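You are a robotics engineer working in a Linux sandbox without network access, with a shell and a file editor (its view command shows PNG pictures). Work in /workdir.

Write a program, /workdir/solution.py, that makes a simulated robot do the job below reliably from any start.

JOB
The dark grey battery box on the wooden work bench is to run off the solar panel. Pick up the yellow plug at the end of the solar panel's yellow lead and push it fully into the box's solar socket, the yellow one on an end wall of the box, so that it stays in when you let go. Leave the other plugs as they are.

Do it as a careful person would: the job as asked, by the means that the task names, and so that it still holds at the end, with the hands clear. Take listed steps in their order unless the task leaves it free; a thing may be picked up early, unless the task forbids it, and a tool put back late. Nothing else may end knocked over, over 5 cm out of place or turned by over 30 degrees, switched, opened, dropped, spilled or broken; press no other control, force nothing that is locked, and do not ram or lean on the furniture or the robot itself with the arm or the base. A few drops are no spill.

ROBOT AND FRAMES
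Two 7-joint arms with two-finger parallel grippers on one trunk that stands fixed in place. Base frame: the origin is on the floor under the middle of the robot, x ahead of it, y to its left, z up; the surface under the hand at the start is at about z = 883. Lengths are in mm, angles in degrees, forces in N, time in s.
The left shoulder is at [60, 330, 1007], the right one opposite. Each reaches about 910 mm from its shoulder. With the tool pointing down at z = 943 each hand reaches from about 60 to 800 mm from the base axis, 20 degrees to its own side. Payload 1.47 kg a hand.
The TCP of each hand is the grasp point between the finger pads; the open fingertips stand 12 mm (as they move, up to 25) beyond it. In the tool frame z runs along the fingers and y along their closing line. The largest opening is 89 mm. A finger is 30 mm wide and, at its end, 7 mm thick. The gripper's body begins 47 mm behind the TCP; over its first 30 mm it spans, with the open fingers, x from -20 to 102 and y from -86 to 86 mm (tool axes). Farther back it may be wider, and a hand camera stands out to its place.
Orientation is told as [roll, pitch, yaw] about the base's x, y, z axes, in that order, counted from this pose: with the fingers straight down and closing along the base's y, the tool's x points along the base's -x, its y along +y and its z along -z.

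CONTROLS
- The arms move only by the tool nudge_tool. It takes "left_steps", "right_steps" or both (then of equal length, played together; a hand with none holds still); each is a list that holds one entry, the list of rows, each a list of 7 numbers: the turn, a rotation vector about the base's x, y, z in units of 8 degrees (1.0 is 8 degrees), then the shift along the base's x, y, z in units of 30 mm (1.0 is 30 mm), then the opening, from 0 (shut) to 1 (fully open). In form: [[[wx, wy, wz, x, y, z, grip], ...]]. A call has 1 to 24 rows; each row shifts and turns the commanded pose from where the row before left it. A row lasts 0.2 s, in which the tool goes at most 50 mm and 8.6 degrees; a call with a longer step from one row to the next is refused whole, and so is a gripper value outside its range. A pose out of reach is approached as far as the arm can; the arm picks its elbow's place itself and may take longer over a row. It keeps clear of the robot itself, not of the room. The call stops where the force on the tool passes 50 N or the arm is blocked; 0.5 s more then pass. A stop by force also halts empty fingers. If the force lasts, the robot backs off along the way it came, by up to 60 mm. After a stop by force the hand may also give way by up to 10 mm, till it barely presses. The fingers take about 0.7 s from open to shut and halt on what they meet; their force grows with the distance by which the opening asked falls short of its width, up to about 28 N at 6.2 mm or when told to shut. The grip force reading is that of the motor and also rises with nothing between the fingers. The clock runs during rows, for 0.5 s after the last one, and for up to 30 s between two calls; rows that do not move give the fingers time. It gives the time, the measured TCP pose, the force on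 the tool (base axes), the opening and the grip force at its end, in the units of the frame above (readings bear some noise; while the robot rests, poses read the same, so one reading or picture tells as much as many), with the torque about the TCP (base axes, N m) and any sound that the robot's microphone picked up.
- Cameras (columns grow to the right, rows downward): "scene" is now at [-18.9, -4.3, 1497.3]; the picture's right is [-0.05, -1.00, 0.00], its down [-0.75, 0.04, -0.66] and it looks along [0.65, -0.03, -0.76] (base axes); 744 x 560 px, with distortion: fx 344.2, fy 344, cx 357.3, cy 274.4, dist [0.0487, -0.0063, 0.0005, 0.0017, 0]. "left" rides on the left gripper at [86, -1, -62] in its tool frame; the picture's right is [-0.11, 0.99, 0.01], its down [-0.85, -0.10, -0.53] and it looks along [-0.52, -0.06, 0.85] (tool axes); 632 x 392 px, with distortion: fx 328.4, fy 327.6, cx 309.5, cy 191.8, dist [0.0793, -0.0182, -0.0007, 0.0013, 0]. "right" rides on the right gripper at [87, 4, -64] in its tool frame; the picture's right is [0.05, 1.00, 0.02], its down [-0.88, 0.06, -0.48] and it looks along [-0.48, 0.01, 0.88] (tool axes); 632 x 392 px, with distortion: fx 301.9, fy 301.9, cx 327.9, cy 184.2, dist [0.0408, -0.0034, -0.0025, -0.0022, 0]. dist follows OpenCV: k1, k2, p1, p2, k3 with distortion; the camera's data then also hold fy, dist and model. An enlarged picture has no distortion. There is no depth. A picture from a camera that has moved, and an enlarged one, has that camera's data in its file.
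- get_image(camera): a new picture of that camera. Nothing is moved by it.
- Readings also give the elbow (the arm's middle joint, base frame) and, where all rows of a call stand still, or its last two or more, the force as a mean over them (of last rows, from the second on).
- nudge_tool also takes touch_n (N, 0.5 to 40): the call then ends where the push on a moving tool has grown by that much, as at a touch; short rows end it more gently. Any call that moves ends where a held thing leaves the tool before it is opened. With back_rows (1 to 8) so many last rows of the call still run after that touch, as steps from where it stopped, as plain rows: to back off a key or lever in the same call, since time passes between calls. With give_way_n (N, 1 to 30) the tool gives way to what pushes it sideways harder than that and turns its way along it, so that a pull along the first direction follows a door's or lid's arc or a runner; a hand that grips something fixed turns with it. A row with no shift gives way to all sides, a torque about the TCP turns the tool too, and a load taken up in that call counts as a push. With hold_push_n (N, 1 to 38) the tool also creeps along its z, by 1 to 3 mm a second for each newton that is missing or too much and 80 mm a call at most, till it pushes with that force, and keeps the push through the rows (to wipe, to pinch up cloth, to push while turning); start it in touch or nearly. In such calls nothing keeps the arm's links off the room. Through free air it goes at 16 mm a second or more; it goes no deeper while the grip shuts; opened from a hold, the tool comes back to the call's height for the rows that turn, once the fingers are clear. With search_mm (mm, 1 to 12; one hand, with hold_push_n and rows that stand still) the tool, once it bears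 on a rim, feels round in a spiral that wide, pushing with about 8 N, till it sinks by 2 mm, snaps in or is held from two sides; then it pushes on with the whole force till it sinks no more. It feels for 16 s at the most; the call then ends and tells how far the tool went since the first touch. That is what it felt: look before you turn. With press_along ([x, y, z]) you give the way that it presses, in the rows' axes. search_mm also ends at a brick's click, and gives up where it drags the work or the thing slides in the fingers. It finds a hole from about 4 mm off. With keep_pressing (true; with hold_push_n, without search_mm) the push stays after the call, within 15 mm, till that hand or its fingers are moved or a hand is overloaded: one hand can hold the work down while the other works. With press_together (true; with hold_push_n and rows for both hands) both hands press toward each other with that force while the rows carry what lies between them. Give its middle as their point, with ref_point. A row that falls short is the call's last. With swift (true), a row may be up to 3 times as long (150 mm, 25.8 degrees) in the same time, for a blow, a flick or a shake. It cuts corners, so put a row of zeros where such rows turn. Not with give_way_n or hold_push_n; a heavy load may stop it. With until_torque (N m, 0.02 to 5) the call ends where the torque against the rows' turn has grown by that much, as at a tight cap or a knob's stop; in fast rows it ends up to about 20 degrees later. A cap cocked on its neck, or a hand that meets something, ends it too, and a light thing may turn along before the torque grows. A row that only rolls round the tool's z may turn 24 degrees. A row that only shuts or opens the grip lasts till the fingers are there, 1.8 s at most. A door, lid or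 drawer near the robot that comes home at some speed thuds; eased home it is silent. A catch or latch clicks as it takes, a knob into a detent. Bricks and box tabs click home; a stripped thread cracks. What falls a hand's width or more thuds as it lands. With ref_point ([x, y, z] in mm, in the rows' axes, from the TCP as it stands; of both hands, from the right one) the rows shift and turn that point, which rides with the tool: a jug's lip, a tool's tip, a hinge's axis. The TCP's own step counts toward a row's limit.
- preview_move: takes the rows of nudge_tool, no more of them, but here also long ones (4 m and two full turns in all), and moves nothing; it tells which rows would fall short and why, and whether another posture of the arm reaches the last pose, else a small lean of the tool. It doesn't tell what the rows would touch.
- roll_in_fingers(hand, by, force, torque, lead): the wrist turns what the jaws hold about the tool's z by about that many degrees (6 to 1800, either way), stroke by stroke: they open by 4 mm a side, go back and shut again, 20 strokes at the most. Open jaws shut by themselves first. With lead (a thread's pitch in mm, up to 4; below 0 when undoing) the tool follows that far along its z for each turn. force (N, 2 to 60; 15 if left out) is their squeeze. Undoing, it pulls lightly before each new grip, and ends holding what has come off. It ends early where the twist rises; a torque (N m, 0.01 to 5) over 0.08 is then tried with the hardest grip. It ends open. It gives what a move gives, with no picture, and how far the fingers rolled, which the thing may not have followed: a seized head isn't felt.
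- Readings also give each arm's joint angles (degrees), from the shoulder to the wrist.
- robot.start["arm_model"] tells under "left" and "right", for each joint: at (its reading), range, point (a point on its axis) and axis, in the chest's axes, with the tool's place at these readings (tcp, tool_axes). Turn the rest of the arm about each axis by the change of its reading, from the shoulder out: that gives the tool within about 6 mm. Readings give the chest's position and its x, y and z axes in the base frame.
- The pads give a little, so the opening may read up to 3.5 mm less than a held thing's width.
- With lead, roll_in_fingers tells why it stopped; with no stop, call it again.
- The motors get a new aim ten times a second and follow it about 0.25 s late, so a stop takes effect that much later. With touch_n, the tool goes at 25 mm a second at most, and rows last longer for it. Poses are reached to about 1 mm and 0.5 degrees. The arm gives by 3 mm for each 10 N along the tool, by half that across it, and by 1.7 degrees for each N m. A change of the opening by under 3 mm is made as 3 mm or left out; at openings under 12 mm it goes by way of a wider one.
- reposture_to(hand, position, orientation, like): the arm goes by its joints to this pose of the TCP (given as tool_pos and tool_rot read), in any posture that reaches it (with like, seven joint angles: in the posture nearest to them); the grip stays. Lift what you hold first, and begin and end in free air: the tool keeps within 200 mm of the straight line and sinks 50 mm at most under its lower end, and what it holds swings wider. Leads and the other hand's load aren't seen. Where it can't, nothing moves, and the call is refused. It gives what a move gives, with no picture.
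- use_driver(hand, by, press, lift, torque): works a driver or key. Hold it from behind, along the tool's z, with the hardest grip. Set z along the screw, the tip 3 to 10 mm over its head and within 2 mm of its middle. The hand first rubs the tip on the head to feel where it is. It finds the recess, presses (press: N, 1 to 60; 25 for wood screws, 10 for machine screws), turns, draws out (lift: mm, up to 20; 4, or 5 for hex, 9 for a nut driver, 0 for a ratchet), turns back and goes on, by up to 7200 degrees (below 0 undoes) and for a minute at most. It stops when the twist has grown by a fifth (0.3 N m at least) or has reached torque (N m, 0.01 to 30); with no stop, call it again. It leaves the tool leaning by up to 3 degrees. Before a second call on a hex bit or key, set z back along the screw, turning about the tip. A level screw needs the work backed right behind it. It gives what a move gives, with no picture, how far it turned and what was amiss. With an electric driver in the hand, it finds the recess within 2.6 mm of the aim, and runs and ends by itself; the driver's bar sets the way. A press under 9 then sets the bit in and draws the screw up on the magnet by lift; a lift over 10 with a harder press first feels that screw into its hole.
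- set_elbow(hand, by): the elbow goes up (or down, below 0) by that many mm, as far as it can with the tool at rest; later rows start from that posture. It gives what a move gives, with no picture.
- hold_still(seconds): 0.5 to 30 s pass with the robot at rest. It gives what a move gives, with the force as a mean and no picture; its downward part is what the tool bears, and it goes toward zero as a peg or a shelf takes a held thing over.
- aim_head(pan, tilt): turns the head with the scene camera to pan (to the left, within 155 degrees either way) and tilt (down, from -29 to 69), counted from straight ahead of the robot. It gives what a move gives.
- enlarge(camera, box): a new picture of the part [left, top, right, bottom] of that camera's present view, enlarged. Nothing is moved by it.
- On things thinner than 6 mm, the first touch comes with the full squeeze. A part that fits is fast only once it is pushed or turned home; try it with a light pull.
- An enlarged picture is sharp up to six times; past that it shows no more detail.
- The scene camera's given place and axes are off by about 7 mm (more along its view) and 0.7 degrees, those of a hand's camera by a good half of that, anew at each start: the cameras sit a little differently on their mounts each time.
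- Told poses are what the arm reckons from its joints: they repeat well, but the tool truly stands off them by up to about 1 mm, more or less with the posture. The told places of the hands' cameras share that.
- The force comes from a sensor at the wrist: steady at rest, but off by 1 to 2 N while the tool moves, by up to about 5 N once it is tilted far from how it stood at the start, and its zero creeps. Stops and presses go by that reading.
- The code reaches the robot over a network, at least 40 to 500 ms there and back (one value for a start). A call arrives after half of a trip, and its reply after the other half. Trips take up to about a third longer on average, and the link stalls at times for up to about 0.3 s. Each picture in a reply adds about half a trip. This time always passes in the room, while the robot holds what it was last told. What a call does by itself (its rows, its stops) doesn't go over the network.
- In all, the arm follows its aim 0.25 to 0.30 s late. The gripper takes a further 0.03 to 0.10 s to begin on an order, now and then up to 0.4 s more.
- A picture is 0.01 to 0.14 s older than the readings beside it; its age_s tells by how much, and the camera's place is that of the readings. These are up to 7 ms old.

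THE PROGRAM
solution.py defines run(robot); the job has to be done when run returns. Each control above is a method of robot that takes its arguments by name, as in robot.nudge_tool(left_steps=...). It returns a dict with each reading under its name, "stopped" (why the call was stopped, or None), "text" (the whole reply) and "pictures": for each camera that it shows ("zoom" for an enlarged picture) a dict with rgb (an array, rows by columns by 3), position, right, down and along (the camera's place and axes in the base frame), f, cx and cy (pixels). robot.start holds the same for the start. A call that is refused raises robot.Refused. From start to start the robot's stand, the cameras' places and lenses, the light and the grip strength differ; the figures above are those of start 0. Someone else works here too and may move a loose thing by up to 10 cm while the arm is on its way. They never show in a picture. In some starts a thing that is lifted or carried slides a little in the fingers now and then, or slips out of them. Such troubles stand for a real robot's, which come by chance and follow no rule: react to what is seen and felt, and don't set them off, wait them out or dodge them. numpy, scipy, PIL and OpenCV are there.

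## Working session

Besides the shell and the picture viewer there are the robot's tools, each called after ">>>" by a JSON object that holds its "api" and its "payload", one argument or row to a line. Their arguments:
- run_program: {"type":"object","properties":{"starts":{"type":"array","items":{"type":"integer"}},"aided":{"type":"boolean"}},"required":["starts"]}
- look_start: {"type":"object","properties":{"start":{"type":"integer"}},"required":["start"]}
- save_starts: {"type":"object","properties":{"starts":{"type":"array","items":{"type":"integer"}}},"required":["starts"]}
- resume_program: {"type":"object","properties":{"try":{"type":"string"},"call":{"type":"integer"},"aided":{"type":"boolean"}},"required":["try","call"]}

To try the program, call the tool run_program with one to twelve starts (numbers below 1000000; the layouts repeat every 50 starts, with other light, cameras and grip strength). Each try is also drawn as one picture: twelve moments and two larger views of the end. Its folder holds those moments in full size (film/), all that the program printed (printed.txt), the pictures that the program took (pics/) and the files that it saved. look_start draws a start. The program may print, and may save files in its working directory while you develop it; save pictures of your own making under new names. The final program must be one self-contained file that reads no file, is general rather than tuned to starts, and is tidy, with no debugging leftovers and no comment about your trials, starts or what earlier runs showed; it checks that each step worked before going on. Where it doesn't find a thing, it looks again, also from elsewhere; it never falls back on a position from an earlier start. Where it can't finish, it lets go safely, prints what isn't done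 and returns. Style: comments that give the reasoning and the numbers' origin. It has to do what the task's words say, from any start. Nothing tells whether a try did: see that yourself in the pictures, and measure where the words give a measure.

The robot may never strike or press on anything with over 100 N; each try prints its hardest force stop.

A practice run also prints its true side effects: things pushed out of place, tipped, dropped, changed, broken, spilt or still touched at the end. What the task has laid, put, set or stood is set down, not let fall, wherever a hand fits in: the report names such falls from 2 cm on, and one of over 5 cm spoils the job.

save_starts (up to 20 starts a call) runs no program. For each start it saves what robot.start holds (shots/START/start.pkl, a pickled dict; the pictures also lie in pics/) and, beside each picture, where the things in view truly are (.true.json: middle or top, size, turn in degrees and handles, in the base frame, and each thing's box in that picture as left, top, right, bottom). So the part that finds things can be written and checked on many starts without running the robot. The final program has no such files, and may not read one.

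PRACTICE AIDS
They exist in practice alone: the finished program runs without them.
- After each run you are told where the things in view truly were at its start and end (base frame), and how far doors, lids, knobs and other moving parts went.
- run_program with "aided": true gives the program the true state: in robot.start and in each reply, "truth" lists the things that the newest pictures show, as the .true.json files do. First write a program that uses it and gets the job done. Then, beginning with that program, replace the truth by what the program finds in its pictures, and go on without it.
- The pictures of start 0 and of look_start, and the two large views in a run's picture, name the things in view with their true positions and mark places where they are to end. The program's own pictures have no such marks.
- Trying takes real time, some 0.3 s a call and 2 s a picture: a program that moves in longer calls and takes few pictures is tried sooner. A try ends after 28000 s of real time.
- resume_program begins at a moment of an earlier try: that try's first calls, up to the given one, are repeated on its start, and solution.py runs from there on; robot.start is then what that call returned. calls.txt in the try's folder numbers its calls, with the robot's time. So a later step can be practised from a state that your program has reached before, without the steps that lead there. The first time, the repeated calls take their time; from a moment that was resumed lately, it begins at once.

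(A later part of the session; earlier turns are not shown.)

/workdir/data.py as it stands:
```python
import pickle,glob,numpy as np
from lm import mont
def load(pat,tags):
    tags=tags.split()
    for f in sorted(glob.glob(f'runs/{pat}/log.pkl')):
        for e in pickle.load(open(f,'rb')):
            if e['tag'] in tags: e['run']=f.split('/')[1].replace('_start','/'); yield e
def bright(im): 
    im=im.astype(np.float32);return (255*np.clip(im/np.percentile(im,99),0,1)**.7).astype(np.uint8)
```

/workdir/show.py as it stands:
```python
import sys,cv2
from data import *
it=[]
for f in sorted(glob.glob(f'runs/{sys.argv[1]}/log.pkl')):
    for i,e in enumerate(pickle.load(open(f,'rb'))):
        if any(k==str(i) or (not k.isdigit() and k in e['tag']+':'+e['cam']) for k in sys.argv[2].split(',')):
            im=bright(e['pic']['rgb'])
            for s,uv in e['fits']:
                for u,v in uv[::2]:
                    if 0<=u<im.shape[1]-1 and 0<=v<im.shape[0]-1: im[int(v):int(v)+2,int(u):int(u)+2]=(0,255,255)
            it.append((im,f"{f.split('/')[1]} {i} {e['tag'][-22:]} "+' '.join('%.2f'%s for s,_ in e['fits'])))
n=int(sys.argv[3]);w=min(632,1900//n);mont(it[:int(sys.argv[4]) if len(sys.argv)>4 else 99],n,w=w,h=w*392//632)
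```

View /workdir/pics/a.png

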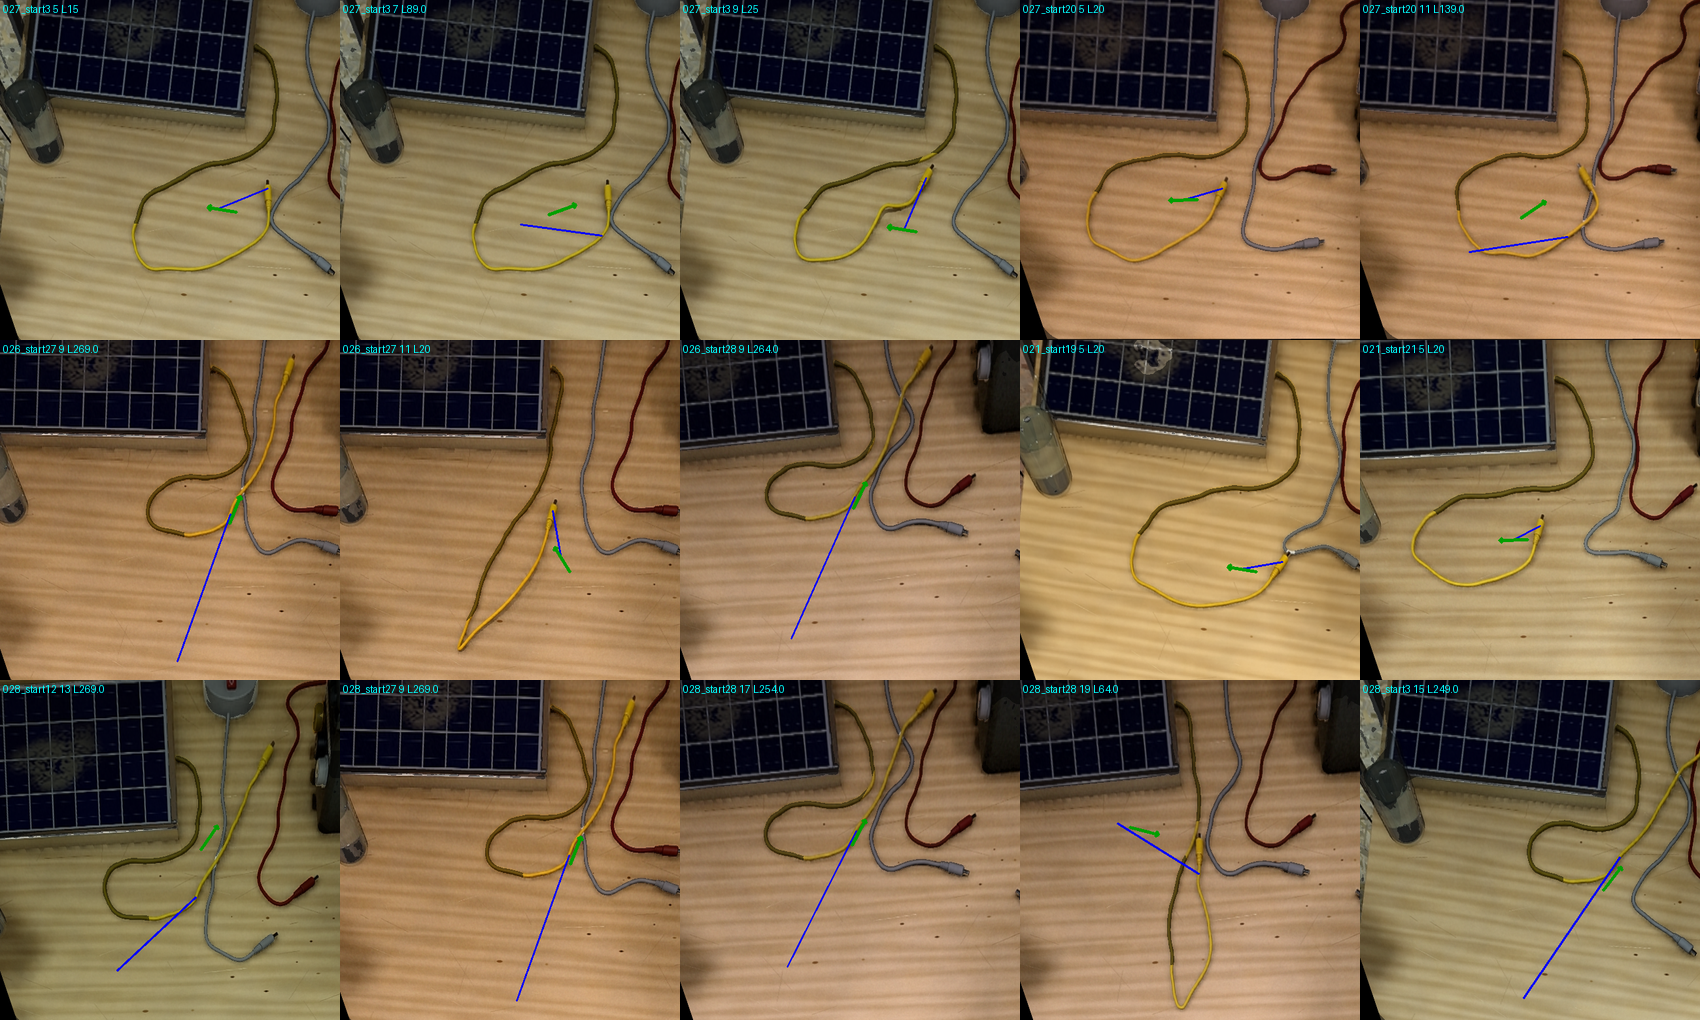

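>>> {"api": "run_program", "payload": {
  "starts": [50,51,52,54,55,56,57,58,59,60,61,63],
  "aided": true
}}

```text
start 50: the program ran to its end; ended at 129 s after 69 calls; force stops 0; side effects: none; picture: runs/029_start50/film.png
truly, at the start (base frame, mm): solar panel plug middle [532.0, 101.0, 888.0], turned -40.0 degrees; battery box solar socket middle [760.0, -95.0, 951.0], turned 3.0 degrees; work light plug middle [524.0, -88.0, 888.0], turned -156.0 degrees; modem plug middle [521.0, -183.0, 888.0], turned -36.0 degrees; solar panel lead middle [573.0, 158.0, 885.0]; battery box switch middle [665.0, -264.0, 986.0], turned to -13.0 degrees (shut -13.0, open 13.0); battery box lid middle [729.0, -232.0, 1040.0], turned to -0.0 degrees (shut 0.0, open 112.0); red charger plug middle [616.0, -123.0, 888.0], turned -146.0 degrees; battery box handle middle [752.0, -230.0, 1053.0], turned to -0.0 degrees (shut 0.0, open 90.0); fan plug middle [569.0, -322.0, 888.0], turned -177.0 degrees; test lamp head middle [774.0, 281.0, 1349.0], turned to -0.0 degrees (shut 0.0, open 75.0)
truly, at the end (base frame, mm): solar panel plug middle [759.0, -75.0, 950.0], turned -168.0 degrees; battery box solar socket middle [760.0, -94.0, 951.0], turned 3.0 degrees; work light lead middle [644.0, 18.0, 885.0]; work light plug middle [524.0, -88.0, 888.0], turned -156.0 degrees; solar panel lead middle [665.0, 97.0, 895.0]; red charger plug middle [616.0, -123.0, 888.0], turned -146.0 degrees; modem plug middle [521.0, -183.0, 888.0], turned -36.0 degrees; red charger lead middle [766.0, -55.0, 886.0]; battery box middle [728.0, -236.0, 956.0], turned -87.0 degrees; battery box switch middle [665.0, -264.0, 986.0], turned to -13.0 degrees (shut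 -13.0, open 13.0); battery box lid middle [729.0, -232.0, 1040.0], turned to -0.0 degrees (shut 0.0, open 112.0); battery box handle middle [751.0, -230.0, 1053.0], turned to -0.0 degrees (shut 0.0, open 90.0); work light switch middle [873.0, 26.0, 911.0], turned to -13.0 degrees (shut -13.0, open 13.0); work light middle [888.0, 27.0, 972.0], turned -87.0 degrees; fan plug middle [569.0, -322.0, 888.0], turned -177.0 degrees; solar panel middle [775.0, 281.0, 892.0], turned -87.0 degrees
truly, parts that move: battery box switch turns from -13 (shut) to 13 (open) degrees: -13 at the start, -13 to -13 on the way, -13 at the end; battery box lid turns from 0 (shut) to 112 (open) degrees: -0 at the start, -0 to -0 on the way, -0 at the end; battery box handle turns from 0 (shut) to 90 (open) degrees: -0 at the start, -0 to -0 on the way, -0 at the end; test lamp head turns from 0 (shut) to 75 (open) degrees: -0 at the start, -0 to -0 on the way, -0 at the end; work light switch turns from -13 (shut) to 13 (open) degrees: -13 at the start, -13 to -13 on the way, -13 at the end; test lamp switch turns from -13 (shut) to 13 (open) degrees: -13 at the start, -13 to -13 on the way, -13 at the end
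gap -0.0
gap 0.1
Done: the yellow plug is home in the solar socket.

start 51: the program ran to its end; ended at 174 s after 110 calls; force stops 0; side effects: none; picture: runs/029_start51/film.png
truly, at the start (base frame, mm): solar panel plug middle [548.0, 98.0, 889.0], turned -161.0 degrees; battery box solar socket middle [797.0, -116.0, 951.0], turned -3.0 degrees; work light plug middle [518.0, -94.0, 889.0], turned 144.0 degrees; modem plug middle [525.0, -218.0, 889.0], turned 22.0 degrees; red charger plug middle [578.0, -120.0, 889.0], turned -150.0 degrees; battery box switch middle [686.0, -276.0, 987.0], turned to -13.0 degrees (shut -13.0, open 13.0)
truly, at the end (base frame, mm): solar panel plug middle [799.0, -96.0, 951.0], turned -14.0 degrees; battery box solar socket middle [797.0, -116.0, 951.0], turned -3.0 degrees; work light lead middle [696.0, -19.0, 886.0]; solar panel lead middle [715.0, 80.0, 897.0]; red charger plug middle [578.0, -120.0, 889.0], turned -150.0 degrees; work light plug middle [518.0, -94.0, 889.0], turned 144.0 degrees; red charger lead middle [760.0, -99.0, 886.0]; battery box middle [751.0, -253.0, 956.0], turned -93.0 degrees; modem plug middle [525.0, -218.0, 889.0], turned 22.0 degrees; battery box switch middle [686.0, -275.0, 987.0], turned to -13.0 degrees (shut -13.0, open 13.0); battery box lid middle [753.0, -250.0, 1041.0], turned to -0.0 degrees (shut 0.0, open 112.0); battery box handle middle [775.0, -250.0, 1054.0], turned to -0.0 degrees (shut 0.0, open 90.0); work light switch middle [922.0, -8.0, 911.0], turned to -13.0 degrees (shut -13.0, open 13.0); work light middle [937.0, -8.0, 973.0], turned -93.0 degrees; solar panel middle [850.0, 257.0, 892.0], turned -93.0 degrees; modem lead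 middle [520.0, -468.0, 886.0]
truly, parts that move: battery box switch turns from -13 (shut) to 13 (open) degrees: -13 at the start, -13 to -13 on the way, -13 at the end; battery box lid turns from 0 (shut) to 112 (open) degrees: -0 at the start, -0 to -0 on the way, -0 at the end; test lamp head turns from 0 (shut) to 75 (open) degrees: -0 at the start, -0 to -0 on the way, -0 at the end; work light switch turns from -13 (shut) to 13 (open) degrees: -13 at the start, -13 to -13 on the way, -13 at the end; test lamp switch turns from -13 (shut) to 13 (open) degrees: -13 at the start, -13 to -13 on the way, -13 at the end; battery box handle turns from 0 (shut) to 90 (open) degrees: -0 at the start, -0 to -0 on the way, -0 at the end
Laying the plug where it can be picked up.
gap -0.0
gap -0.0
Done: the yellow plug is home in the solar socket.

start 52: the program ran to its end; ended at 162 s after 104 calls; force stops 0; side effects: none; picture: runs/029_start52/film.png
truly, at the start (base frame, mm): solar panel plug middle [577.0, -12.0, 885.0], turned -137.0 degrees; battery box solar socket middle [754.0, -243.0, 947.0], turned -5.0 degrees; modem plug middle [459.0, -347.0, 885.0], turned 35.0 degrees; work light plug middle [514.0, -134.0, 885.0], turned -169.0 degrees; red charger plug middle [568.0, -247.0, 885.0], turned -129.0 degrees; battery box switch middle [637.0, -398.0, 982.0], turned to -13.0 degrees (shut -13.0, open 13.0); solar panel lead middle [600.0, 57.0, 882.0]; fan plug middle [561.0, -438.0, 885.0], turned -152.0 degrees; battery box lid middle [705.0, -375.0, 1037.0], turned to -0.0 degrees (shut 0.0, open 112.0); test lamp head middle [818.0, 128.0, 1346.0], turned to -0.0 degrees (shut 0.0, open 75.0)
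truly, at the end (base frame, mm): solar panel plug middle [756.0, -223.0, 947.0], turned -12.0 degrees; battery box solar socket middle [754.0, -242.0, 947.0], turned -5.0 degrees; work light plug middle [514.0, -134.0, 885.0], turned -169.0 degrees; work light lead middle [659.0, -100.0, 882.0]; solar panel lead middle [676.0, -46.0, 892.0]; red charger plug middle [568.0, -247.0, 885.0], turned -129.0 degrees; red charger lead middle [728.0, -224.0, 882.0]; battery box middle [703.0, -378.0, 952.0], turned -95.0 degrees; modem plug middle [459.0, -347.0, 885.0], turned 35.0 degrees; battery box switch middle [637.0, -398.0, 982.0], turned to -13.0 degrees (shut -13.0, open 13.0); battery box lid middle [706.0, -375.0, 1037.0], turned to -0.0 degrees (shut 0.0, open 112.0); battery box handle middle [728.0, -376.0, 1050.0], turned to -0.0 degrees (shut 0.0, open 90.0); work light switch middle [883.0, -138.0, 907.0], turned to -13.0 degrees (shut -13.0, open 13.0); work light middle [898.0, -140.0, 969.0], turned -95.0 degrees; fan plug middle [561.0, -438.0, 885.0], turned -152.0 degrees; solar panel middle [820.0, 128.0, 888.0], turned -95.0 degrees
truly, parts that move: battery box switch turns from -13 (shut) to 13 (open) degrees: -13 at the start, -13 to -13 on the way, -13 at the end; battery box lid turns from 0 (shut) to 112 (open) degrees: -0 at the start, -0 to -0 on the way, -0 at the end; test lamp head turns from 0 (shut) to 75 (open) degrees: -0 at the start, -0 to -0 on the way, -0 at the end; battery box handle turns from 0 (shut) to 90 (open) degrees: -0 at the start, -0 to -0 on the way, -0 at the end; work light switch turns from -13 (shut) to 13 (open) degrees: -13 at the start, -13 to -13 on the way, -13 at the end; test lamp switch turns from -13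 (shut) to 13 (open) degrees: -13 at the start, -13 to -13 on the way, -13 at the end
Laying the plug where it can be picked up.
gap -0.1
gap -0.1
Done: the yellow plug is home in the solar socket.

start 54: the program ran to its end; ended at 178 s after 131 calls; force stops 0; side effects: none; picture: runs/029_start54/film.png
truly, at the start (base frame, mm): solar panel plug middle [538.0, 126.0, 890.0], turned -25.0 degrees; battery box solar socket middle [763.0, -100.0, 952.0], turned 4.0 degrees; modem plug middle [504.0, -222.0, 890.0], turned -37.0 degrees; work light plug middle [516.0, -61.0, 890.0], turned -164.0 degrees; battery box switch middle [672.0, -272.0, 987.0], turned to -13.0 degrees (shut -13.0, open 13.0); battery box lid middle [736.0, -238.0, 1042.0], turned to -0.0 degrees (shut 0.0, open 112.0); red charger plug middle [581.0, -79.0, 890.0], turned -156.0 degrees
truly, at the end (base frame, mm): solar panel plug middle [762.0, -89.0, 952.0], turned -153.0 degrees; battery box solar socket middle [764.0, -108.0, 952.0], turned 6.0 degrees; work light plug middle [516.0, -61.0, 890.0], turned -164.0 degrees; red charger plug middle [581.0, -79.0, 890.0], turned -156.0 degrees; work light lead middle [644.0, 36.0, 887.0]; solar panel lead middle [663.0, 86.0, 898.0]; red charger lead middle [759.0, -60.0, 887.0]; modem plug middle [504.0, -222.0, 890.0], turned -37.0 degrees; battery box middle [740.0, -251.0, 957.0], turned -84.0 degrees; battery box switch middle [679.0, -283.0, 987.0], turned to -13.0 degrees (shut -13.0, open 13.0); battery box lid middle [741.0, -248.0, 1042.0], turned to -0.0 degrees (shut 0.0, open 112.0); battery box handle middle [763.0, -244.0, 1055.0], turned to -0.0 degrees (shut 0.0, open 90.0); work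 light switch middle [874.0, 23.0, 912.0], turned to -13.0 degrees (shut -13.0, open 13.0); work light middle [889.0, 24.0, 974.0], turned -86.0 degrees; solar panel middle [770.0, 277.0, 893.0], turned -86.0 degrees; fan plug middle [629.0, -327.0, 893.0], turned -169.0 degrees
truly, parts that move: battery box switch turns from -13 (shut) to 13 (open) degrees: -13 at the start, -13 to -13 on the way, -13 at the end; battery box lid turns from 0 (shut) to 112 (open) degrees: -0 at the start, -0 to -0 on the way, -0 at the end; battery box handle turns from 0 (shut) to 90 (open) degrees: -0 at the start, -0 to -0 on the way, -0 at the end; work light switch turns from -13 (shut) to 13 (open) degrees: -13 at the start, -13 to -13 on the way, -13 at the end; test lamp switch turns from -13 (shut) to 13 (open) degrees: -13 at the start, -13 to -13 on the way, -13 at the end
Setback: stopped in row 4 (left hand): the held thing left the tool; the commanded pose is now the measured on
gap 0.8
gap -0.2
gap -0.1
Done: the yellow plug is home in the solar socket.

start 55: the program ran to its end; ended at 98 s after 69 calls; force stops 0; side effects: none; picture: runs/029_start55/film.png
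truly, at the start (base frame, mm): solar panel plug middle [499.0, 32.0, 880.0], turned -52.0 degrees; battery box solar socket middle [715.0, -187.0, 943.0], turned -2.0 degrees; work light plug middle [442.0, -177.0, 880.0], turned 158.0 degrees; modem plug middle [451.0, -272.0, 880.0], turned -2.0 degrees; red charger plug middle [539.0, -163.0, 880.0], turned -153.0 degrees; battery box switch middle [608.0, -349.0, 978.0], turned to -13.0 degrees (shut -13.0, open 13.0); battery box lid middle [675.0, -322.0, 1032.0], turned to -0.0 degrees (shut 0.0, open 112.0); battery box handle middle [697.0, -321.0, 1045.0], turned to -0.0 degrees (shut 0.0, open 90.0); fan plug middle [487.0, -402.0, 880.0], turned 151.0 degrees; work light lead middle [609.0, -83.0, 877.0]; solar panel lead middle [515.0, 80.0, 877.0]; battery box middle [673.0, -325.0, 948.0], turned -92.0 degrees
truly, at the end (base frame, mm): solar panel plug middle [716.0, -167.0, 943.0], turned -178.0 degrees; battery box solar socket middle [716.0, -186.0, 943.0], turned -2.0 degrees; work light lead middle [609.0, -83.0, 877.0]; red charger plug middle [539.0, -163.0, 880.0], turned -153.0 degrees; solar panel lead middle [621.0, 6.0, 888.0]; work light plug middle [442.0, -177.0, 880.0], turned 158.0 degrees; red charger lead middle [700.0, -141.0, 878.0]; modem plug middle [451.0, -272.0, 880.0], turned -2.0 degrees; battery box middle [673.0, -325.0, 948.0], turned -92.0 degrees; battery box switch middle [608.0, -348.0, 978.0], turned to -13.0 degrees (shut -13.0, open 13.0); battery box lid middle [675.0, -321.0, 1032.0], turned to -0.0 degrees (shut 0.0, open 112.0); battery box handle middle [697.0, -321.0, 1045.0], turned to -0.0 degrees (shut 0.0, open 90.0); work light switch middle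 [838.0, -75.0, 903.0], turned to -13.0 degrees (shut -13.0, open 13.0); work light middle [853.0, -75.0, 964.0], turned -92.0 degrees; fan plug middle [487.0, -402.0, 880.0], turned 151.0 degrees; solar panel middle [759.0, 187.0, 884.0], turned -92.0 degrees
truly, parts that move: battery box switch turns from -13 (shut) to 13 (open) degrees: -13 at the start, -13 to -13 on the way, -13 at the end; battery box lid turns from 0 (shut) to 112 (open) degrees: -0 at the start, -0 to -0 on the way, -0 at the end; battery box handle turns from 0 (shut) to 90 (open) degrees: -0 at the start, -0 to -0 on the way, -0 at the end; test lamp switch turns from -13 (shut) to 13 (open) degrees: -13 at the start, -13 to -13 on the way, -13 at the end; work light switch turns from -13 (shut) to 13 (open) degrees: -13 at the start, -13 to -13 on the way, -13 at the end
gap -0.3
gap -0.1
Done: the yellow plug is home in the solar socket.

start 56: the program ran to its end; ended at 110 s after 73 calls; force stops 0; side effects: none; picture: runs/029_start56/film.png
truly, at the start (base frame, mm): solar panel plug middle [578.0, 45.0, 876.0], turned -54.0 degrees; battery box solar socket middle [760.0, -142.0, 938.0], turned -1.0 degrees; modem plug middle [512.0, -202.0, 877.0], turned -5.0 degrees; work light plug middle [494.0, -76.0, 876.0], turned 155.0 degrees; red charger plug middle [529.0, -144.0, 876.0], turned -178.0 degrees; solar panel lead middle [592.0, 113.0, 873.0]; battery box switch middle [656.0, -306.0, 974.0], turned to -13.0 degrees (shut -13.0, open 13.0); water glass middle [590.0, 371.0, 921.0], turned -60.0 degrees; battery box lid middle [722.0, -277.0, 1028.0], turned to -0.0 degrees (shut 0.0, open 112.0); battery box handle middle [744.0, -276.0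, 1041.0], turned to -0.0 degrees (shut 0.0, open 90.0)
truly, at the end (base frame, mm): solar panel plug middle [761.0, -122.0, 938.0], turned -160.0 degrees; battery box solar socket middle [760.0, -141.0, 938.0], turned -1.0 degrees; work light plug middle [494.0, -76.0, 876.0], turned 155.0 degrees; work light lead middle [663.0, -30.0, 873.0]; solar panel lead middle [672.0, 51.0, 884.0]; red charger plug middle [529.0, -144.0, 876.0], turned -178.0 degrees; modem plug middle [512.0, -202.0, 877.0], turned -5.0 degrees; red charger lead middle [732.0, -119.0, 873.0]; battery box middle [720.0, -281.0, 943.0], turned -91.0 degrees; battery box switch middle [656.0, -305.0, 974.0], turned to -13.0 degrees (shut -13.0, open 13.0); battery box lid middle [722.0, -277.0, 1028.0], turned to -0.0 degrees (shut 0.0, open 112.0); battery box handle middle [744.0, -276.0, 1041.0], turned to -0.0 degrees (shut 0.0, open 90.0); work light middle [895.0, -28.0, 960.0], turned -91.0 degrees; solar panel middle [797.0, 233.0, 879.0], turned -91.0 degrees; fan lead middle [630.0, -371.0, 873.0]; fan plug middle [604.0, -378.0, 876.0], turned -131.0 degrees
truly, parts that move: battery box switch turns from -13 (shut) to 13 (open) degrees: -13 at the start, -13 to -13 on the way, -13 at the end; battery box lid turns from 0 (shut) to 112 (open) degrees: -0 at the start, -0 to -0 on the way, -0 at the end; battery box handle turns from 0 (shut) to 90 (open) degrees: -0 at the start, -0 to -0 on the way, -0 at the end; work light switch turns from -13 (shut) to 13 (open) degrees: -13 at the start, -13 to -13 on the way, -13 at the end; test lamp switch turns from -13 (shut) to 13 (open) degrees: -13 at the start, -13 to -13 on the way, -13 at the end
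gap -0.1
gap -0.0
Done: the yellow plug is home in the solar socket.

start 57: the program ran to its end; ended at 133 s after 70 calls; force stops 0; side effects: none; picture: runs/029_start57/film.png
truly, at the start (base frame, mm): solar panel plug middle [506.0, 79.0, 881.0], turned -32.0 degrees; battery box solar socket middle [738.0, -72.0, 944.0], turned 4.0 degrees; modem plug middle [460.0, -185.0, 881.0], turned -4.0 degrees; work light plug middle [496.0, -60.0, 881.0], turned -150.0 degrees; battery box switch middle [648.0, -244.0, 979.0], turned to -13.0 degrees (shut -13.0, open 13.0); red charger plug middle [541.0, -76.0, 881.0], turned 164.0 degrees; battery box lid middle [712.0, -211.0, 1033.0], turned to -0.0 degrees (shut 0.0, open 112.0); battery box handle middle [734.0, -208.0, 1046.0], turned to -0.0 degrees (shut 0.0, open 90.0); solar panel lead middle [553.0, 140.0, 878.0]; fan plug middle [609.0, -323.0, 882.0], turned -129.0 degrees; test lamp head middle [742.0, 304.0, 1342.0], turned to -0.0 degrees (shut 0.0, open 75.0); fan lead middle [619.0, -325.0, 879.0]; battery box middle [710.0, -214.0, 949.0], turned -86.0 degrees; modem lead middle [498.0, -456.0, 878.0]
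truly, at the end (base frame, mm): solar panel plug middle [737.0, -52.0, 944.0], turned -164.0 degrees; battery box solar socket middle [738.0, -72.0, 944.0], turned 4.0 degrees; work light lead middle [619.0, 34.0, 878.0]; work light plug middle [496.0, -60.0, 881.0], turned -150.0 degrees; red charger plug middle [541.0, -76.0, 881.0], turned 164.0 degrees; solar panel lead middle [644.0, 103.0, 889.0]; red charger lead middle [729.0, -23.0, 879.0]; modem plug middle [460.0, -185.0, 881.0], turned -4.0 degrees; battery box middle [710.0, -214.0, 949.0], turned -86.0 degrees; battery box switch middle [648.0, -244.0, 979.0], turned to -13.0 degrees (shut -13.0, open 13.0); battery box lid middle [712.0, -210.0, 1033.0], turned to -0.0 degrees (shut 0.0, open 112.0); battery box handle middle [734.0, -208.0, 1046.0], turned to -0.0 degrees (shut 0.0, open 90.0); work light switch middle [848.0, 51.0, 904.0], turned to -13.0 degrees (shut -13.0, open 13.0); work light middle [863.0, 53.0, 965.0], turned -86.0 degrees; solar panel middle [743.0, 304.0, 885.0], turned -86.0 degrees; battery box latch middle [722.0, -353.0, 997.0], turned to -0.0 degrees (shut 0.0, open 80.0)
truly, parts that move: battery box switch turns from -13 (shut) to 13 (open) degrees: -13 at the start, -13 to -13 on the way, -13 at the end; battery box lid turns from 0 (shut) to 112 (open) degrees: -0 at the start, -0 to -0 on the way, -0 at the end; battery box handle turns from 0 (shut) to 90 (open) degrees: -0 at the start, -0 to -0 on the way, -0 at the end; test lamp head turns from 0 (shut) to 75 (open) degrees: -0 at the start, -0 to -0 on the way, -0 at the end; work light switch turns from -13 (shut) to 13 (open) degrees: -13 at the start, -13 to -13 on the way, -13 at the end; test lamp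 switch turns from -13 (shut) to 13 (open) degrees: -13 at the start, -13 to -13 on the way, -13 at the end; battery box latch turns from 0 (shut) to 80 (open) degrees: -0 at the start, -0 to -0 on the way, -0 at the end
gap -0.1
gap -0.0
Done: the yellow plug is home in the solar socket.

start 58: the program ran to its end; ended at 1187 s after 712 calls; force stops 0; side effects: none; picture: runs/029_start58/film.png
truly, at the start (base frame, mm): solar panel plug middle [518.0, 47.0, 887.0], turned -30.0 degrees; battery box solar socket middle [749.0, -122.0, 949.0], turned 2.0 degrees; modem plug middle [510.0, -246.0, 887.0], turned 2.0 degrees; work light plug middle [452.0, -64.0, 887.0], turned 132.0 degrees; red charger plug middle [564.0, -127.0, 887.0], turned -162.0 degrees; battery box switch middle [653.0, -290.0, 984.0], turned to -13.0 degrees (shut -13.0, open 13.0); fan plug middle [523.0, -369.0, 887.0], turned -173.0 degrees; solar panel lead middle [557.0, 87.0, 884.0]; battery box lid middle [717.0, -259.0, 1039.0], turned to -0.0 degrees (shut 0.0, open 112.0); battery box handle middle [739.0, -257.0, 1052.0], turned to -0.0 degrees (shut 0.0, open 90.0); test lamp head middle [767.0, 254.0, 1348.0], turned to -0.0 degrees (shut 0.0, open 75.0); water glass middle [580.0, 379.0, 931.0], turned -93.0 degrees; fan lead middle [633.0, -363.0, 884.0]; battery box middle [716.0, -262.0, 954.0], turned -88.0 degrees
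truly, at the end (base frame, mm): solar panel plug middle [594.0, 30.0, 887.0], turned -109.0 degrees; battery box solar socket middle [751.0, -118.0, 949.0], turned 2.0 degrees; water glass middle [580.0, 379.0, 931.0], turned -93.0 degrees; fan plug middle [523.0, -369.0, 887.0], turned -173.0 degrees; modem plug middle [510.0, -246.0, 887.0], turned 2.0 degrees; battery box switch middle [654.0, -287.0, 984.0], turned to -13.0 degrees (shut -13.0, open 13.0); solar panel lead middle [582.0, 95.0, 884.0]; modem lead middle [515.0, -505.0, 884.0]; battery box lid middle [719.0, -255.0, 1039.0], turned to -0.0 degrees (shut 0.0, open 112.0); work light plug middle [452.0, -64.0, 887.0], turned 132.0 degrees; fan lead middle [633.0, -363.0, 884.0]; red charger plug middle [564.0, -127.0, 887.0], turned -162.0 degrees; battery box handle middle [741.0, -253.0, 1052.0], turned to -0.0 degrees (shut 0.0, open 90.0)
truly, parts that move: battery box switch turns from -13 (shut) to 13 (open) degrees: -13 at the start, -13 to -13 on the way, -13 at the end; battery box lid turns from 0 (shut) to 112 (open) degrees: -0 at the start, -0 to -0 on the way, -0 at the end; battery box handle turns from 0 (shut) to 90 (open) degrees: -0 at the start, -0 to -0 on the way, -0 at the end; test lamp head turns from 0 (shut) to 75 (open) degrees: -0 at the start, -0 to -0 on the way, -0 at the end; work light switch turns from -13 (shut) to 13 (open) degrees: -13 at the start, -13 to -13 on the way, -13 at the end; test lamp switch turns from -13 (shut) to 13 (open) degrees: -13 at the start, -13 to -13 on the way, -13 at the end
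Setback: the socket does not show clearly beside the plug.
Setback: the socket does not show clearly beside the plug.
Setback: the socket does not show clearly beside the plug.
Setback: the socket does not show clearly beside the plug.
Setback: the socket does not show clearly beside the plug.
Setback: the socket does not show clearly beside the plug.
Setback: the socket does not show clearly beside the plug.
Setback: the socket does not show clearly beside the plug.
Setback: the socket does not show clearly beside the plug.
Setback: the socket does not show clearly beside the plug.
Setback: the socket does not show clearly beside the plug.
Setback: the socket does not show clearly beside the plug.
Setback: the socket does not show clearly beside the plug.
Not done: the yellow plug is not in the solar socket.

start 59: the program ran to its end; ended at 134 s after 75 calls; force stops 0; side effects: none; picture: runs/029_start59/film.png
truly, at the start (base frame, mm): solar panel plug middle [518.0, 91.0, 883.0], turned -23.0 degrees; battery box solar socket middle [775.0, -86.0, 945.0], turned 7.0 degrees; solar panel lead middle [566.0, 135.0, 880.0]; work light plug middle [523.0, -115.0, 883.0], turned 175.0 degrees; modem plug middle [550.0, -190.0, 883.0], turned -50.0 degrees; red charger plug middle [570.0, -152.0, 883.0], turned 161.0 degrees; water glass middle [556.0, 408.0, 927.0], turned -83.0 degrees; battery box switch middle [693.0, -262.0, 980.0], turned to -13.0 degrees (shut -13.0, open 13.0); fan plug middle [585.0, -303.0, 883.0], turned -162.0 degrees; work light lead middle [667.0, -14.0, 880.0]
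truly, at the end (base frame, mm): solar panel plug middle [773.0, -66.0, 945.0], turned -138.0 degrees; battery box solar socket middle [775.0, -86.0, 945.0], turned 7.0 degrees; work light lead middle [667.0, -14.0, 880.0]; solar panel lead middle [678.0, 90.0, 892.0]; work light plug middle [523.0, -115.0, 883.0], turned 175.0 degrees; red charger plug middle [570.0, -152.0, 883.0], turned 161.0 degrees; modem plug middle [550.0, -190.0, 883.0], turned -50.0 degrees; red charger lead middle [772.0, -68.0, 880.0]; battery box middle [753.0, -229.0, 950.0], turned -83.0 degrees; battery box switch middle [693.0, -262.0, 981.0], turned to -13.0 degrees (shut -13.0, open 13.0); battery box lid middle [754.0, -225.0, 1035.0], turned to -0.0 degrees (shut 0.0, open 112.0); battery box handle middle [776.0, -222.0, 1048.0], turned to -0.0 degrees (shut 0.0, open 90.0); work light middle [894.0, 45.0, 967.0], turned -83.0 degrees; fan plug middle [585.0, -303.0, 883.0], turned -162.0 degrees; solar panel middle [762.0, 290.0, 886.0], turned -83.0 degrees; test lamp switch middle [910.0, 117.0, 1122.0], turned to -13.0 degrees (shut -13.0, open 13.0)
truly, parts that move: battery box switch turns from -13 (shut) to 13 (open) degrees: -13 at the start, -13 to -13 on the way, -13 at the end; battery box lid turns from 0 (shut) to 112 (open) degrees: -0 at the start, -0 to -0 on the way, -0 at the end; test lamp switch turns from -13 (shut) to 13 (open) degrees: -13 at the start, -13 to -13 on the way, -13 at the end; work light switch turns from -13 (shut) to 13 (open) degrees: -13 at the start, -13 to -13 on the way, -13 at the end; battery box handle turns from 0 (shut) to 90 (open) degrees: -0 at the start, -0 to -0 on the way, -0 at the end; battery box latch turns from 0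 (shut) to 80 (open) degrees: -0 at the start, -0 to -0 on the way, -0 at the end
gap -0.1
gap -0.1
Done: the yellow plug is home in the solar socket.

start 60: the program ran to its end; ended at 107 s after 76 calls; force stops 0; side effects: none; picture: runs/029_start60/film.png
truly, at the start (base frame, mm): solar panel plug middle [602.0, 131.0, 879.0], turned -51.0 degrees; battery box solar socket middle [745.0, -58.0, 941.0], turned -3.0 degrees; modem plug middle [451.0, -116.0, 879.0], turned -13.0 degrees; battery box switch middle [634.0, -217.0, 976.0], turned to -13.0 degrees (shut -13.0, open 13.0); work light plug middle [467.0, -13.0, 879.0], turned 144.0 degrees; red charger plug middle [518.0, -55.0, 879.0], turned 136.0 degrees; battery box lid middle [701.0, -192.0, 1031.0], turned to -0.0 degrees (shut 0.0, open 112.0); battery box handle middle [723.0, -192.0, 1044.0], turned to -0.0 degrees (shut 0.0, open 90.0); fan plug middle [509.0, -294.0, 879.0], turned 147.0 degrees; battery box middle [699.0, -195.0, 946.0], turned -93.0 degrees; modem lead middle [472.0, -399.0, 876.0]
truly, at the end (base frame, mm): solar panel plug middle [747.0, -38.0, 941.0], turned -176.0 degrees; battery box solar socket middle [745.0, -57.0, 941.0], turned -3.0 degrees; work light lead middle [646.0, 37.0, 876.0]; work light plug middle [467.0, -13.0, 879.0], turned 144.0 degrees; solar panel lead middle [676.0, 140.0, 887.0]; red charger plug middle [518.0, -55.0, 879.0], turned 136.0 degrees; red charger lead middle [744.0, -25.0, 876.0]; modem plug middle [451.0, -116.0, 879.0], turned -13.0 degrees; battery box middle [699.0, -195.0, 946.0], turned -93.0 degrees; battery box switch middle [634.0, -217.0, 976.0], turned to -13.0 degrees (shut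 -13.0, open 13.0); battery box lid middle [701.0, -191.0, 1031.0], turned to -0.0 degrees (shut 0.0, open 112.0); battery box handle middle [724.0, -192.0, 1044.0], turned to -0.0 degrees (shut 0.0, open 90.0); work light switch middle [870.0, 51.0, 901.0], turned to -13.0 degrees (shut -13.0, open 13.0); work light middle [885.0, 50.0, 963.0], turned -93.0 degrees; fan plug middle [509.0, -294.0, 879.0], turned 147.0 degrees; battery box latch middle [694.0, -335.0, 994.0], turned to -0.0 degrees (shut 0.0, open 80.0)
truly, parts that move: battery box switch turns from -13 (shut) to 13 (open) degrees: -13 at the start, -13 to -13 on the way, -13 at the end; battery box lid turns from 0 (shut) to 112 (open) degrees: -0 at the start, -0 to -0 on the way, -0 at the end; battery box handle turns from 0 (shut) to 90 (open) degrees: -0 at the start, -0 to -0 on the way, -0 at the end; battery box latch turns from 0 (shut) to 80 (open) degrees: -0 at the start, -0 to -0 on the way, -0 at the end; work light switch turns from -13 (shut) to 13 (open) degrees: -13 at the start, -13 to -13 on the way, -13 at the end; test lamp switch turns from -13 (shut) to 13 (open) degrees: -13 at the start, -13 to -13 on the way, -13 at the end
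gap -0.1
gap -0.1
Done: the yellow plug is home in the solar socket.

start 61: the program ran to its end; ended at 118 s after 75 calls; force stops 0; side effects: none; picture: runs/029_start61/film.png
truly, at the start (base frame, mm): solar panel plug middle [570.0, 96.0, 880.0], turned -60.0 degrees; battery box solar socket middle [770.0, -109.0, 943.0], turned 3.0 degrees; solar panel lead middle [561.0, 125.0, 877.0]; work light plug middle [504.0, -73.0, 880.0], turned -174.0 degrees; water glass middle [558.0, 389.0, 925.0], turned -35.0 degrees; test lamp head middle [782.0, 267.0, 1341.0], turned to -0.0 degrees (shut 0.0, open 75.0); modem plug middle [529.0, -191.0, 881.0], turned 60.0 degrees
truly, at the end (base frame, mm): solar panel plug middle [769.0, -89.0, 943.0], turned -173.0 degrees; battery box solar socket middle [770.0, -109.0, 943.0], turned 3.0 degrees; work light lead middle [652.0, 6.0, 877.0]; work light plug middle [504.0, -73.0, 880.0], turned -174.0 degrees; solar panel lead middle [665.0, 70.0, 887.0]; red charger plug middle [652.0, -101.0, 880.0], turned -156.0 degrees; modem plug middle [529.0, -191.0, 881.0], turned 60.0 degrees; red charger lead middle [796.0, -55.0, 878.0]; battery box middle [738.0, -250.0, 948.0], turned -87.0 degrees; battery box switch middle [676.0, -279.0, 978.0], turned to -13.0 degrees (shut -13.0, open 13.0); battery box lid middle [740.0, -247.0, 1032.0], turned to -0.0 degrees (shut 0.0, open 112.0); battery box handle middle [762.0, -244.0, 1045.0], turned to -0.0 degrees (shut 0.0, open 90.0); work light middle [897.0, 13.0, 964.0], turned -87.0 degrees; solar panel middle [783.0, 267.0, 884.0], turned -87.0 degrees; fan plug middle [580.0, -337.0, 880.0], turned -177.0 degrees; fan lead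 middle [669.0, -344.0, 877.0]
truly, parts that move: test lamp head turns from 0 (shut) to 75 (open) degrees: -0 at the start, -0 to -0 on the way, -0 at the end; battery box switch turns from -13 (shut) to 13 (open) degrees: -13 at the start, -13 to -13 on the way, -13 at the end; battery box lid turns from 0 (shut) to 112 (open) degrees: -0 at the start, -0 to -0 on the way, -0 at the end; test lamp switch turns from -13 (shut) to 13 (open) degrees: -13 at the start, -13 to -13 on the way, -13 at the end; work light switch turns from -13 (shut) to 13 (open) degrees: -13 at the start, -13 to -13 on the way, -13 at the end; battery box handle turns from 0 (shut) to 90 (open) degrees: -0 at the start, -0 to -0 on the way, -0 at the end
gap -0.1
gap -0.0
Done: the yellow plug is home in the solar socket.

start 63: the program ran to its end; ended at 105 s after 71 calls; force stops 0; side effects: none; picture: runs/029_start63/film.png
truly, at the start (base frame, mm): solar panel plug middle [498.0, 114.0, 887.0], turned -74.0 degrees; battery box solar socket middle [769.0, -79.0, 949.0], turned -3.0 degrees; modem plug middle [501.0, -177.0, 887.0], turned -9.0 degrees; battery box switch middle [658.0, -239.0, 984.0], turned to -13.0 degrees (shut -13.0, open 13.0); red charger plug middle [559.0, -50.0, 887.0], turned 145.0 degrees; battery box lid middle [726.0, -213.0, 1039.0], turned to -0.0 degrees (shut 0.0, open 112.0); work light plug middle [557.0, -1.0, 887.0], turned -165.0 degrees; battery box handle middle [748.0, -213.0, 1052.0], turned to -0.0 degrees (shut 0.0, open 90.0); fan plug middle [576.0, -304.0, 887.0], turned -160.0 degrees; solar panel lead middle [604.0, 184.0, 884.0]
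truly, at the end (base frame, mm): solar panel plug middle [769.0, -59.0, 949.0], turned -161.0 degrees; battery box solar socket middle [769.0, -79.0, 949.0], turned -3.0 degrees; work light plug middle [557.0, -1.0, 887.0], turned -165.0 degrees; work light lead middle [672.0, 69.0, 884.0]; red charger plug middle [559.0, -50.0, 887.0], turned 145.0 degrees; solar panel lead middle [694.0, 115.0, 895.0]; red charger lead middle [773.0, -47.0, 884.0]; modem plug middle [501.0, -177.0, 887.0], turned -9.0 degrees; battery box middle [724.0, -216.0, 954.0], turned -93.0 degrees; battery box switch middle [658.0, -239.0, 984.0], turned to -13.0 degrees (shut -13.0, open 13.0); battery box lid middle [726.0, -213.0, 1039.0], turned to -0.0 degrees (shut 0.0, open 112.0); battery box handle middle [748.0, -213.0, 1052.0], turned to -0.0 degrees (shut 0.0, open 90.0); work light switch middle [893.0, 30.0, 909.0], turned to -13.0 degrees (shut -13.0, open 13.0); work light middle [908.0, 30.0, 971.0], turned -93.0 degrees; fan plug middle [576.0, -304.0, 887.0], turned -160.0 degrees; solar panel middle [819.0, 294.0, 890.0], turned -93.0 degrees
truly, parts that move: battery box switch turns from -13 (shut) to 13 (open) degrees: -13 at the start, -13 to -13 on the way, -13 at the end; battery box lid turns from 0 (shut) to 112 (open) degrees: -0 at the start, -0 to -0 on the way, -0 at the end; battery box handle turns from 0 (shut) to 90 (open) degrees: -0 at the start, -0 to -0 on the way, -0 at the end; battery box latch turns from 0 (shut) to 80 (open) degrees: -0 at the start, -0 to -0 on the way, -0 at the end; work light switch turns from -13 (shut) to 13 (open) degrees: -13 at the start, -13 to -13 on the way, -13 at the end; test lamp switch turns from -13 (shut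) to 13 (open) degrees: -13 at the start, -13 to -13 on the way, -13 at the end
gap -0.1
gap -0.0
Done: the yellow plug is home in the solar socket.
```

```bash
cd /workdir && grep -v "^[0-9]" runs/029_start58/full.txt | head -60 | cut -c1-200; python show.py '029_start58' calibrate,take_aim 4 12
```

```text
   PIC 0 get_ready/calibrate right | plug [518.0, 47.0, 887.0] hd 60.0 tilt 90 inhand [-153.6, -96.6, 345.6] relsock [-225.0, 171.0, -62.0] sock [749.0, -116.0, 949.0] 2.0
     fit 1.87 [315.2, -170.3, 1139.8] moved [-2.1, -1.3, 1.4] yaw 0.0 0.7s
   PIC 1 get_ready/calibrate left | plug [518.0, 47.0, 887.0] hd 60.0 tilt 90 inhand [-273.3, -122.0, 173.4] relsock [-225.0, 171.0, -62.0] sock [749.0, -116.0, 949.0] 2.0
     fit 1.88 [317.0, 173.2, 1135.7] moved [0.1, 2.9, -2.6] yaw 0.0 0.6s
   PIC 2 find_socket/survey scene | plug [518.0, 47.0, 887.0] hd 60.0 tilt 90 inhand [-95.8, -283.2, 263.3] relsock [-225.0, 171.0, -62.0] sock [749.0, -116.0, 949.0] 2.0
   PIC 3 find_socket/search_socket left | plug [518.0, 47.0, 887.0] hd 60.0 tilt 90 inhand [173.9, 26.7, 112.3] relsock [-225.0, 171.0, -62.0] sock [749.0, -116.0, 949.0] 2.0
   PIC 4 find_socket/search_socket/sight_socket left | plug [518.0, 47.0, 887.0] hd 60.0 tilt 90 inhand [173.9, 26.7, 112.3] relsock [-225.0, 171.0, -62.0] sock [749.0, -116.0, 949.0] 2.0
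     fit 1.23 [750.0, -115.4, 951.1] moved [-3.1, 3.9, 0.1] yaw 1.9 6.1s
  == take_socket ([750.0, -115.4, 951.1], 1.9, 'err', [1.2, 0.6, 2.1])
   PIC 5 pick_up/find_plug/survey scene | plug [518.0, 47.0, 887.0] hd 60.0 tilt 90 inhand [-95.9, -281.9, 262.4] relsock [-225.0, 171.0, -62.0] sock [749.0, -116.0, 949.0] 2.0
  == find_plug ([519.8, 46.8, 888.6], 60.0)
   PIC 6 pick_up/grasp_plug/sight_plug left | plug [518.0, 47.0, 887.0] hd 60.0 tilt 90 inhand [0.4, 0.2, 93.0] relsock [-225.0, 171.0, -62.0] sock [749.0, -116.0, 949.0] 2.0
     fit 1.05 [529.6, 67.5, 888.0] moved [-1.4, 1.2, -0.5] yaw -0.2 1.5s
  == sight_plug ([518.1, 47.7, 888.6], 59.8)
   PIC 7 pick_up/grasp_plug/sight_plug left | plug [518.0, 47.0, 887.0] hd 60.0 tilt 90 inhand [-4.3, 0.1, 45.0] relsock [-225.0, 171.0, -62.0] sock [749.0, -116.0, 949.0] 2.0
     fit 0.88 [529.4, 68.0, 887.3] moved [0.0, 0.8, -1.3] yaw 0.4 0.1s
  == sight_plug ([517.6, 47.3, 888.6], 60.1)
   PIC 8 hold_box/sight_socket right | plug [517.0, 47.0, 887.0] hd 60.0 tilt 90 inhand [-5.9, 0.1, 21.9] relsock [-226.0, 171.0, -62.0] sock [749.0, -116.0, 949.0] 2.0
     fit 1.22 [748.3, -115.8, 949.2] moved [-1.7, -0.4, -1.9] yaw 0.3 0.8s
  == take_socket ([748.3, -115.8, 951.1], 2.2, 'err', [-0.5, 0.2, 2.1])
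   PIC 9 enter/take_aim left | plug [748.0, -82.0, 950.0] hd -71.0 tilt 91 inhand [-6.0, -1.2, 21.0] relsock [0.4, 33.0, 1.0] sock [749.0, -115.0, 949.0] 2.0
   PIC 10 enter/take_aim right | plug [748.0, -82.0, 950.0] hd -71.0 tilt 91 inhand [-6.0, -1.2, 21.0] relsock [0.4, 33.0, 1.0] sock [749.0, -115.0, 949.0] 2.0
     fit 0.21 [749.4, -106.0, 953.2] moved [1.1, 9.8, 2.2] yaw 0.0 0.0s
     fit 1.03 [748.8, -116.1, 949.1] moved [0.5, -0.3, -1.9] yaw 0.1 0.6s
   PIC 11 enter/take_aim left | plug [745.0, -81.0, 950.0] hd -86.0 tilt 90 inhand [-7.1, -0.8, 21.1] relsock [-2.6, 34.1, 1.0] sock [749.0, -115.0, 949.0] 2.0
   PIC 12 enter/take_aim right | plug [745.0, -81.0, 950.0] hd -86.0 tilt 90 inhand [-7.1, -0.8, 21.1] relsock [-2.6, 34.1, 1.0] sock [749.0, -115.0, 949.0] 2.0
     fit 0.14 [753.1, -118.0, 951.5] moved [4.8, -2.1, 0.4] yaw 0.0 0.0s
     fit 1.03 [748.9, -116.2, 948.9] moved [0.5, -0.4, -2.2] yaw 0.1 0.7s
   PIC 13 enter/take_aim left | plug [744.0, -85.0, 950.0] hd -72.0 tilt 91 inhand [-6.4, -1.4, 21.0] relsock [-3.7, 30.2, 1.0] sock [749.0, -115.0, 949.0] 2.0
   PIC 14 enter/take_aim right | plug [744.0, -85.0, 950.0] hd -72.0 tilt 91 inhand [-6.4, -1.4, 21.0] relsock [-3.7, 30.2, 1.0] sock [749.0, -115.0, 949.0] 2.0
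     fit 0.41 [750.4, -105.8, 952.6] moved [2.1, 10.0, 1.5] yaw 0.0 0.0s
     fit 1.03 [748.9, -116.1, 948.8] moved [0.6, -0.3, -2.3] yaw 0.1 0.7s
## Setback: the socket does not show clearly beside the plug.
   PIC 15 pick_up/find_plug/survey scene | plug [527.0, 48.0, 887.0] hd 52.0 tilt 90 inhand [-102.6, -283.0, 261.9] relsock [-216.0, 170.6, -62.0] sock [749.0, -115.0, 949.0] 2.0
  == find_plug ([529.5, 48.0, 888.6], 52.5)
   PIC 16 pick_up/grasp_plug/sight_plug left | plug [527.0, 48.0, 887.0] hd 52.0 tilt 90 inhand [0.9, 0.5, 92.9] relsock [-216.0, 170.6, -62.0] sock [749.0, -115.0, 949.0] 2.0
     fit 0.99 [542.3, 66.7, 887.4] moved [-0.9, 0.8, -1.1] yaw -1.3 1.7s
  == sight_plug ([527.7, 48.5, 888.6], 51.2)
   PIC 17 pick_up/grasp_plug/sight_plug left | plug [527.0, 48.0, 887.0] hd 52.0 tilt 90 inhand [-4.0, 0.0, 45.2] relsock [-216.0, 170.6, -62.0] sock [749.0, -115.0, 949.0] 2.0
     fit 0.83 [541.8, 66.4, 887.5] moved [-0.0, 0.4, -1.1] yaw 0.2 0.1s
  == sight_plug ([527.1, 47.9, 888.6], 51.4)
   PIC 18 hold_box/sight_socket right | plug [527.0, 48.0, 887.0] hd 51.0 tilt 90 inhand [-6.7, 0.4, 21.6] relsock [-216.0, 170.6, -62.0] sock [749.0, -115.0, 949.0] 2.0
     fit 1.22 [748.8, -115.6, 949.0] moved [0.5, 0.2, -2.1] yaw 0.0 0.8s
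  == take_socket ([748.8, -115.6, 951.1], 2.2, 'err', [0.0, -0.6, 2.1])
   PIC 19 enter/take_aim left | plug [749.0, -81.0, 950.0] hd 94.0 tilt 90 inhand [-6.7, -1.2, 21.5] relsock [1.4, 34.0, 1.0] sock [749.0, -115.0, 949.0] 2.0
   PIC 20 enter/take_aim right | plug [750.0, -81.0, 950.0] hd 94.0 tilt 90 inhand [-6.7, -1.0, 22.5] relsock [2.4, 33.9, 1.0] sock [749.0, -115.0, 949.0] 2.0
     fit 0.22 [758.8, -118.6, 951.7] moved [10.0, -3.0, 0.7] yaw 0.0 0.0s
     fit 1.04 [749.0, -116.0, 949.2] moved [0.2, -0.4, -1.9] yaw -0.0 0.7s
   PIC 21 enter/take_aim left | plug [747.0, -81.0, 949.0] hd 94.0 tilt 90 inhand [-7.2, -1.5, 21.9] relsock [-0.6, 34.0, 0.0] sock [749.0, -115.0, 949.0] 2.0
   PIC 22 enter/take_aim right | plug [747.0, -81.0, 949.0] hd 94.0 tilt 90 inhand [-7.2, -1.5, 21.9] relsock [-0.6, 34.0, 0.0] sock [749.0, -115.0, 949.0] 2.0
     fit 0.15 [757.5, -119.6, 950.0] moved [8.7, -3.9, -1.0] yaw 0.0 0.0s
     fit 1.04 [749.0, -116.0, 949.1] moved [0.2, -0.4, -1.9] yaw -0.0 0.7s
   PIC 23 enter/take_aim left | plug [745.0, -85.0, 949.0] hd 92.0 tilt 90 inhand [-7.2, -1.3, 21.3] relsock [-2.7, 30.1, 0.0] sock [749.0, -115.0, 949.0] 2.0
   PIC 24 enter/take_aim right | plug [745.0, -85.0, 949.0] hd 92.0 tilt 90 inhand [-7.2, -1.3, 21.3] relsock [-2.7, 30.1, 0.0] sock [749.0, -115.0, 949.0] 2.0
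     fit 0.29 [751.0, -104.8, 952.2] moved [2.1, 10.8, 1.1] yaw 0.0 0.0s
     fit 1.05 [749.1, -115.9, 949.0] moved [0.2, -0.3, -2.0] yaw -0.0 0.7s
## Setback: the socket does not show clearly beside the plug.
   PIC 25 pick_up/find_plug/survey scene | plug [535.0, 49.0, 887.0] hd 45.0 tilt 90 inhand [-110.4, -283.1, 261.7] relsock [-207.9, 171.4, -62.0] sock [749.0, -115.0, 949.0] 2.0
  == find_plug ([538.2, 49.2, 888.6], 45.0)
   PIC 26 pick_up/grasp_plug/sight_plug left | plug [535.0, 49.0, 887.0] hd 45.0 tilt 90 inhand [1.0, 0.6, 94.1] relsock [-207.9, 171.4, -62.0] sock [749.0, -115.0, 949.0] 2.0
```

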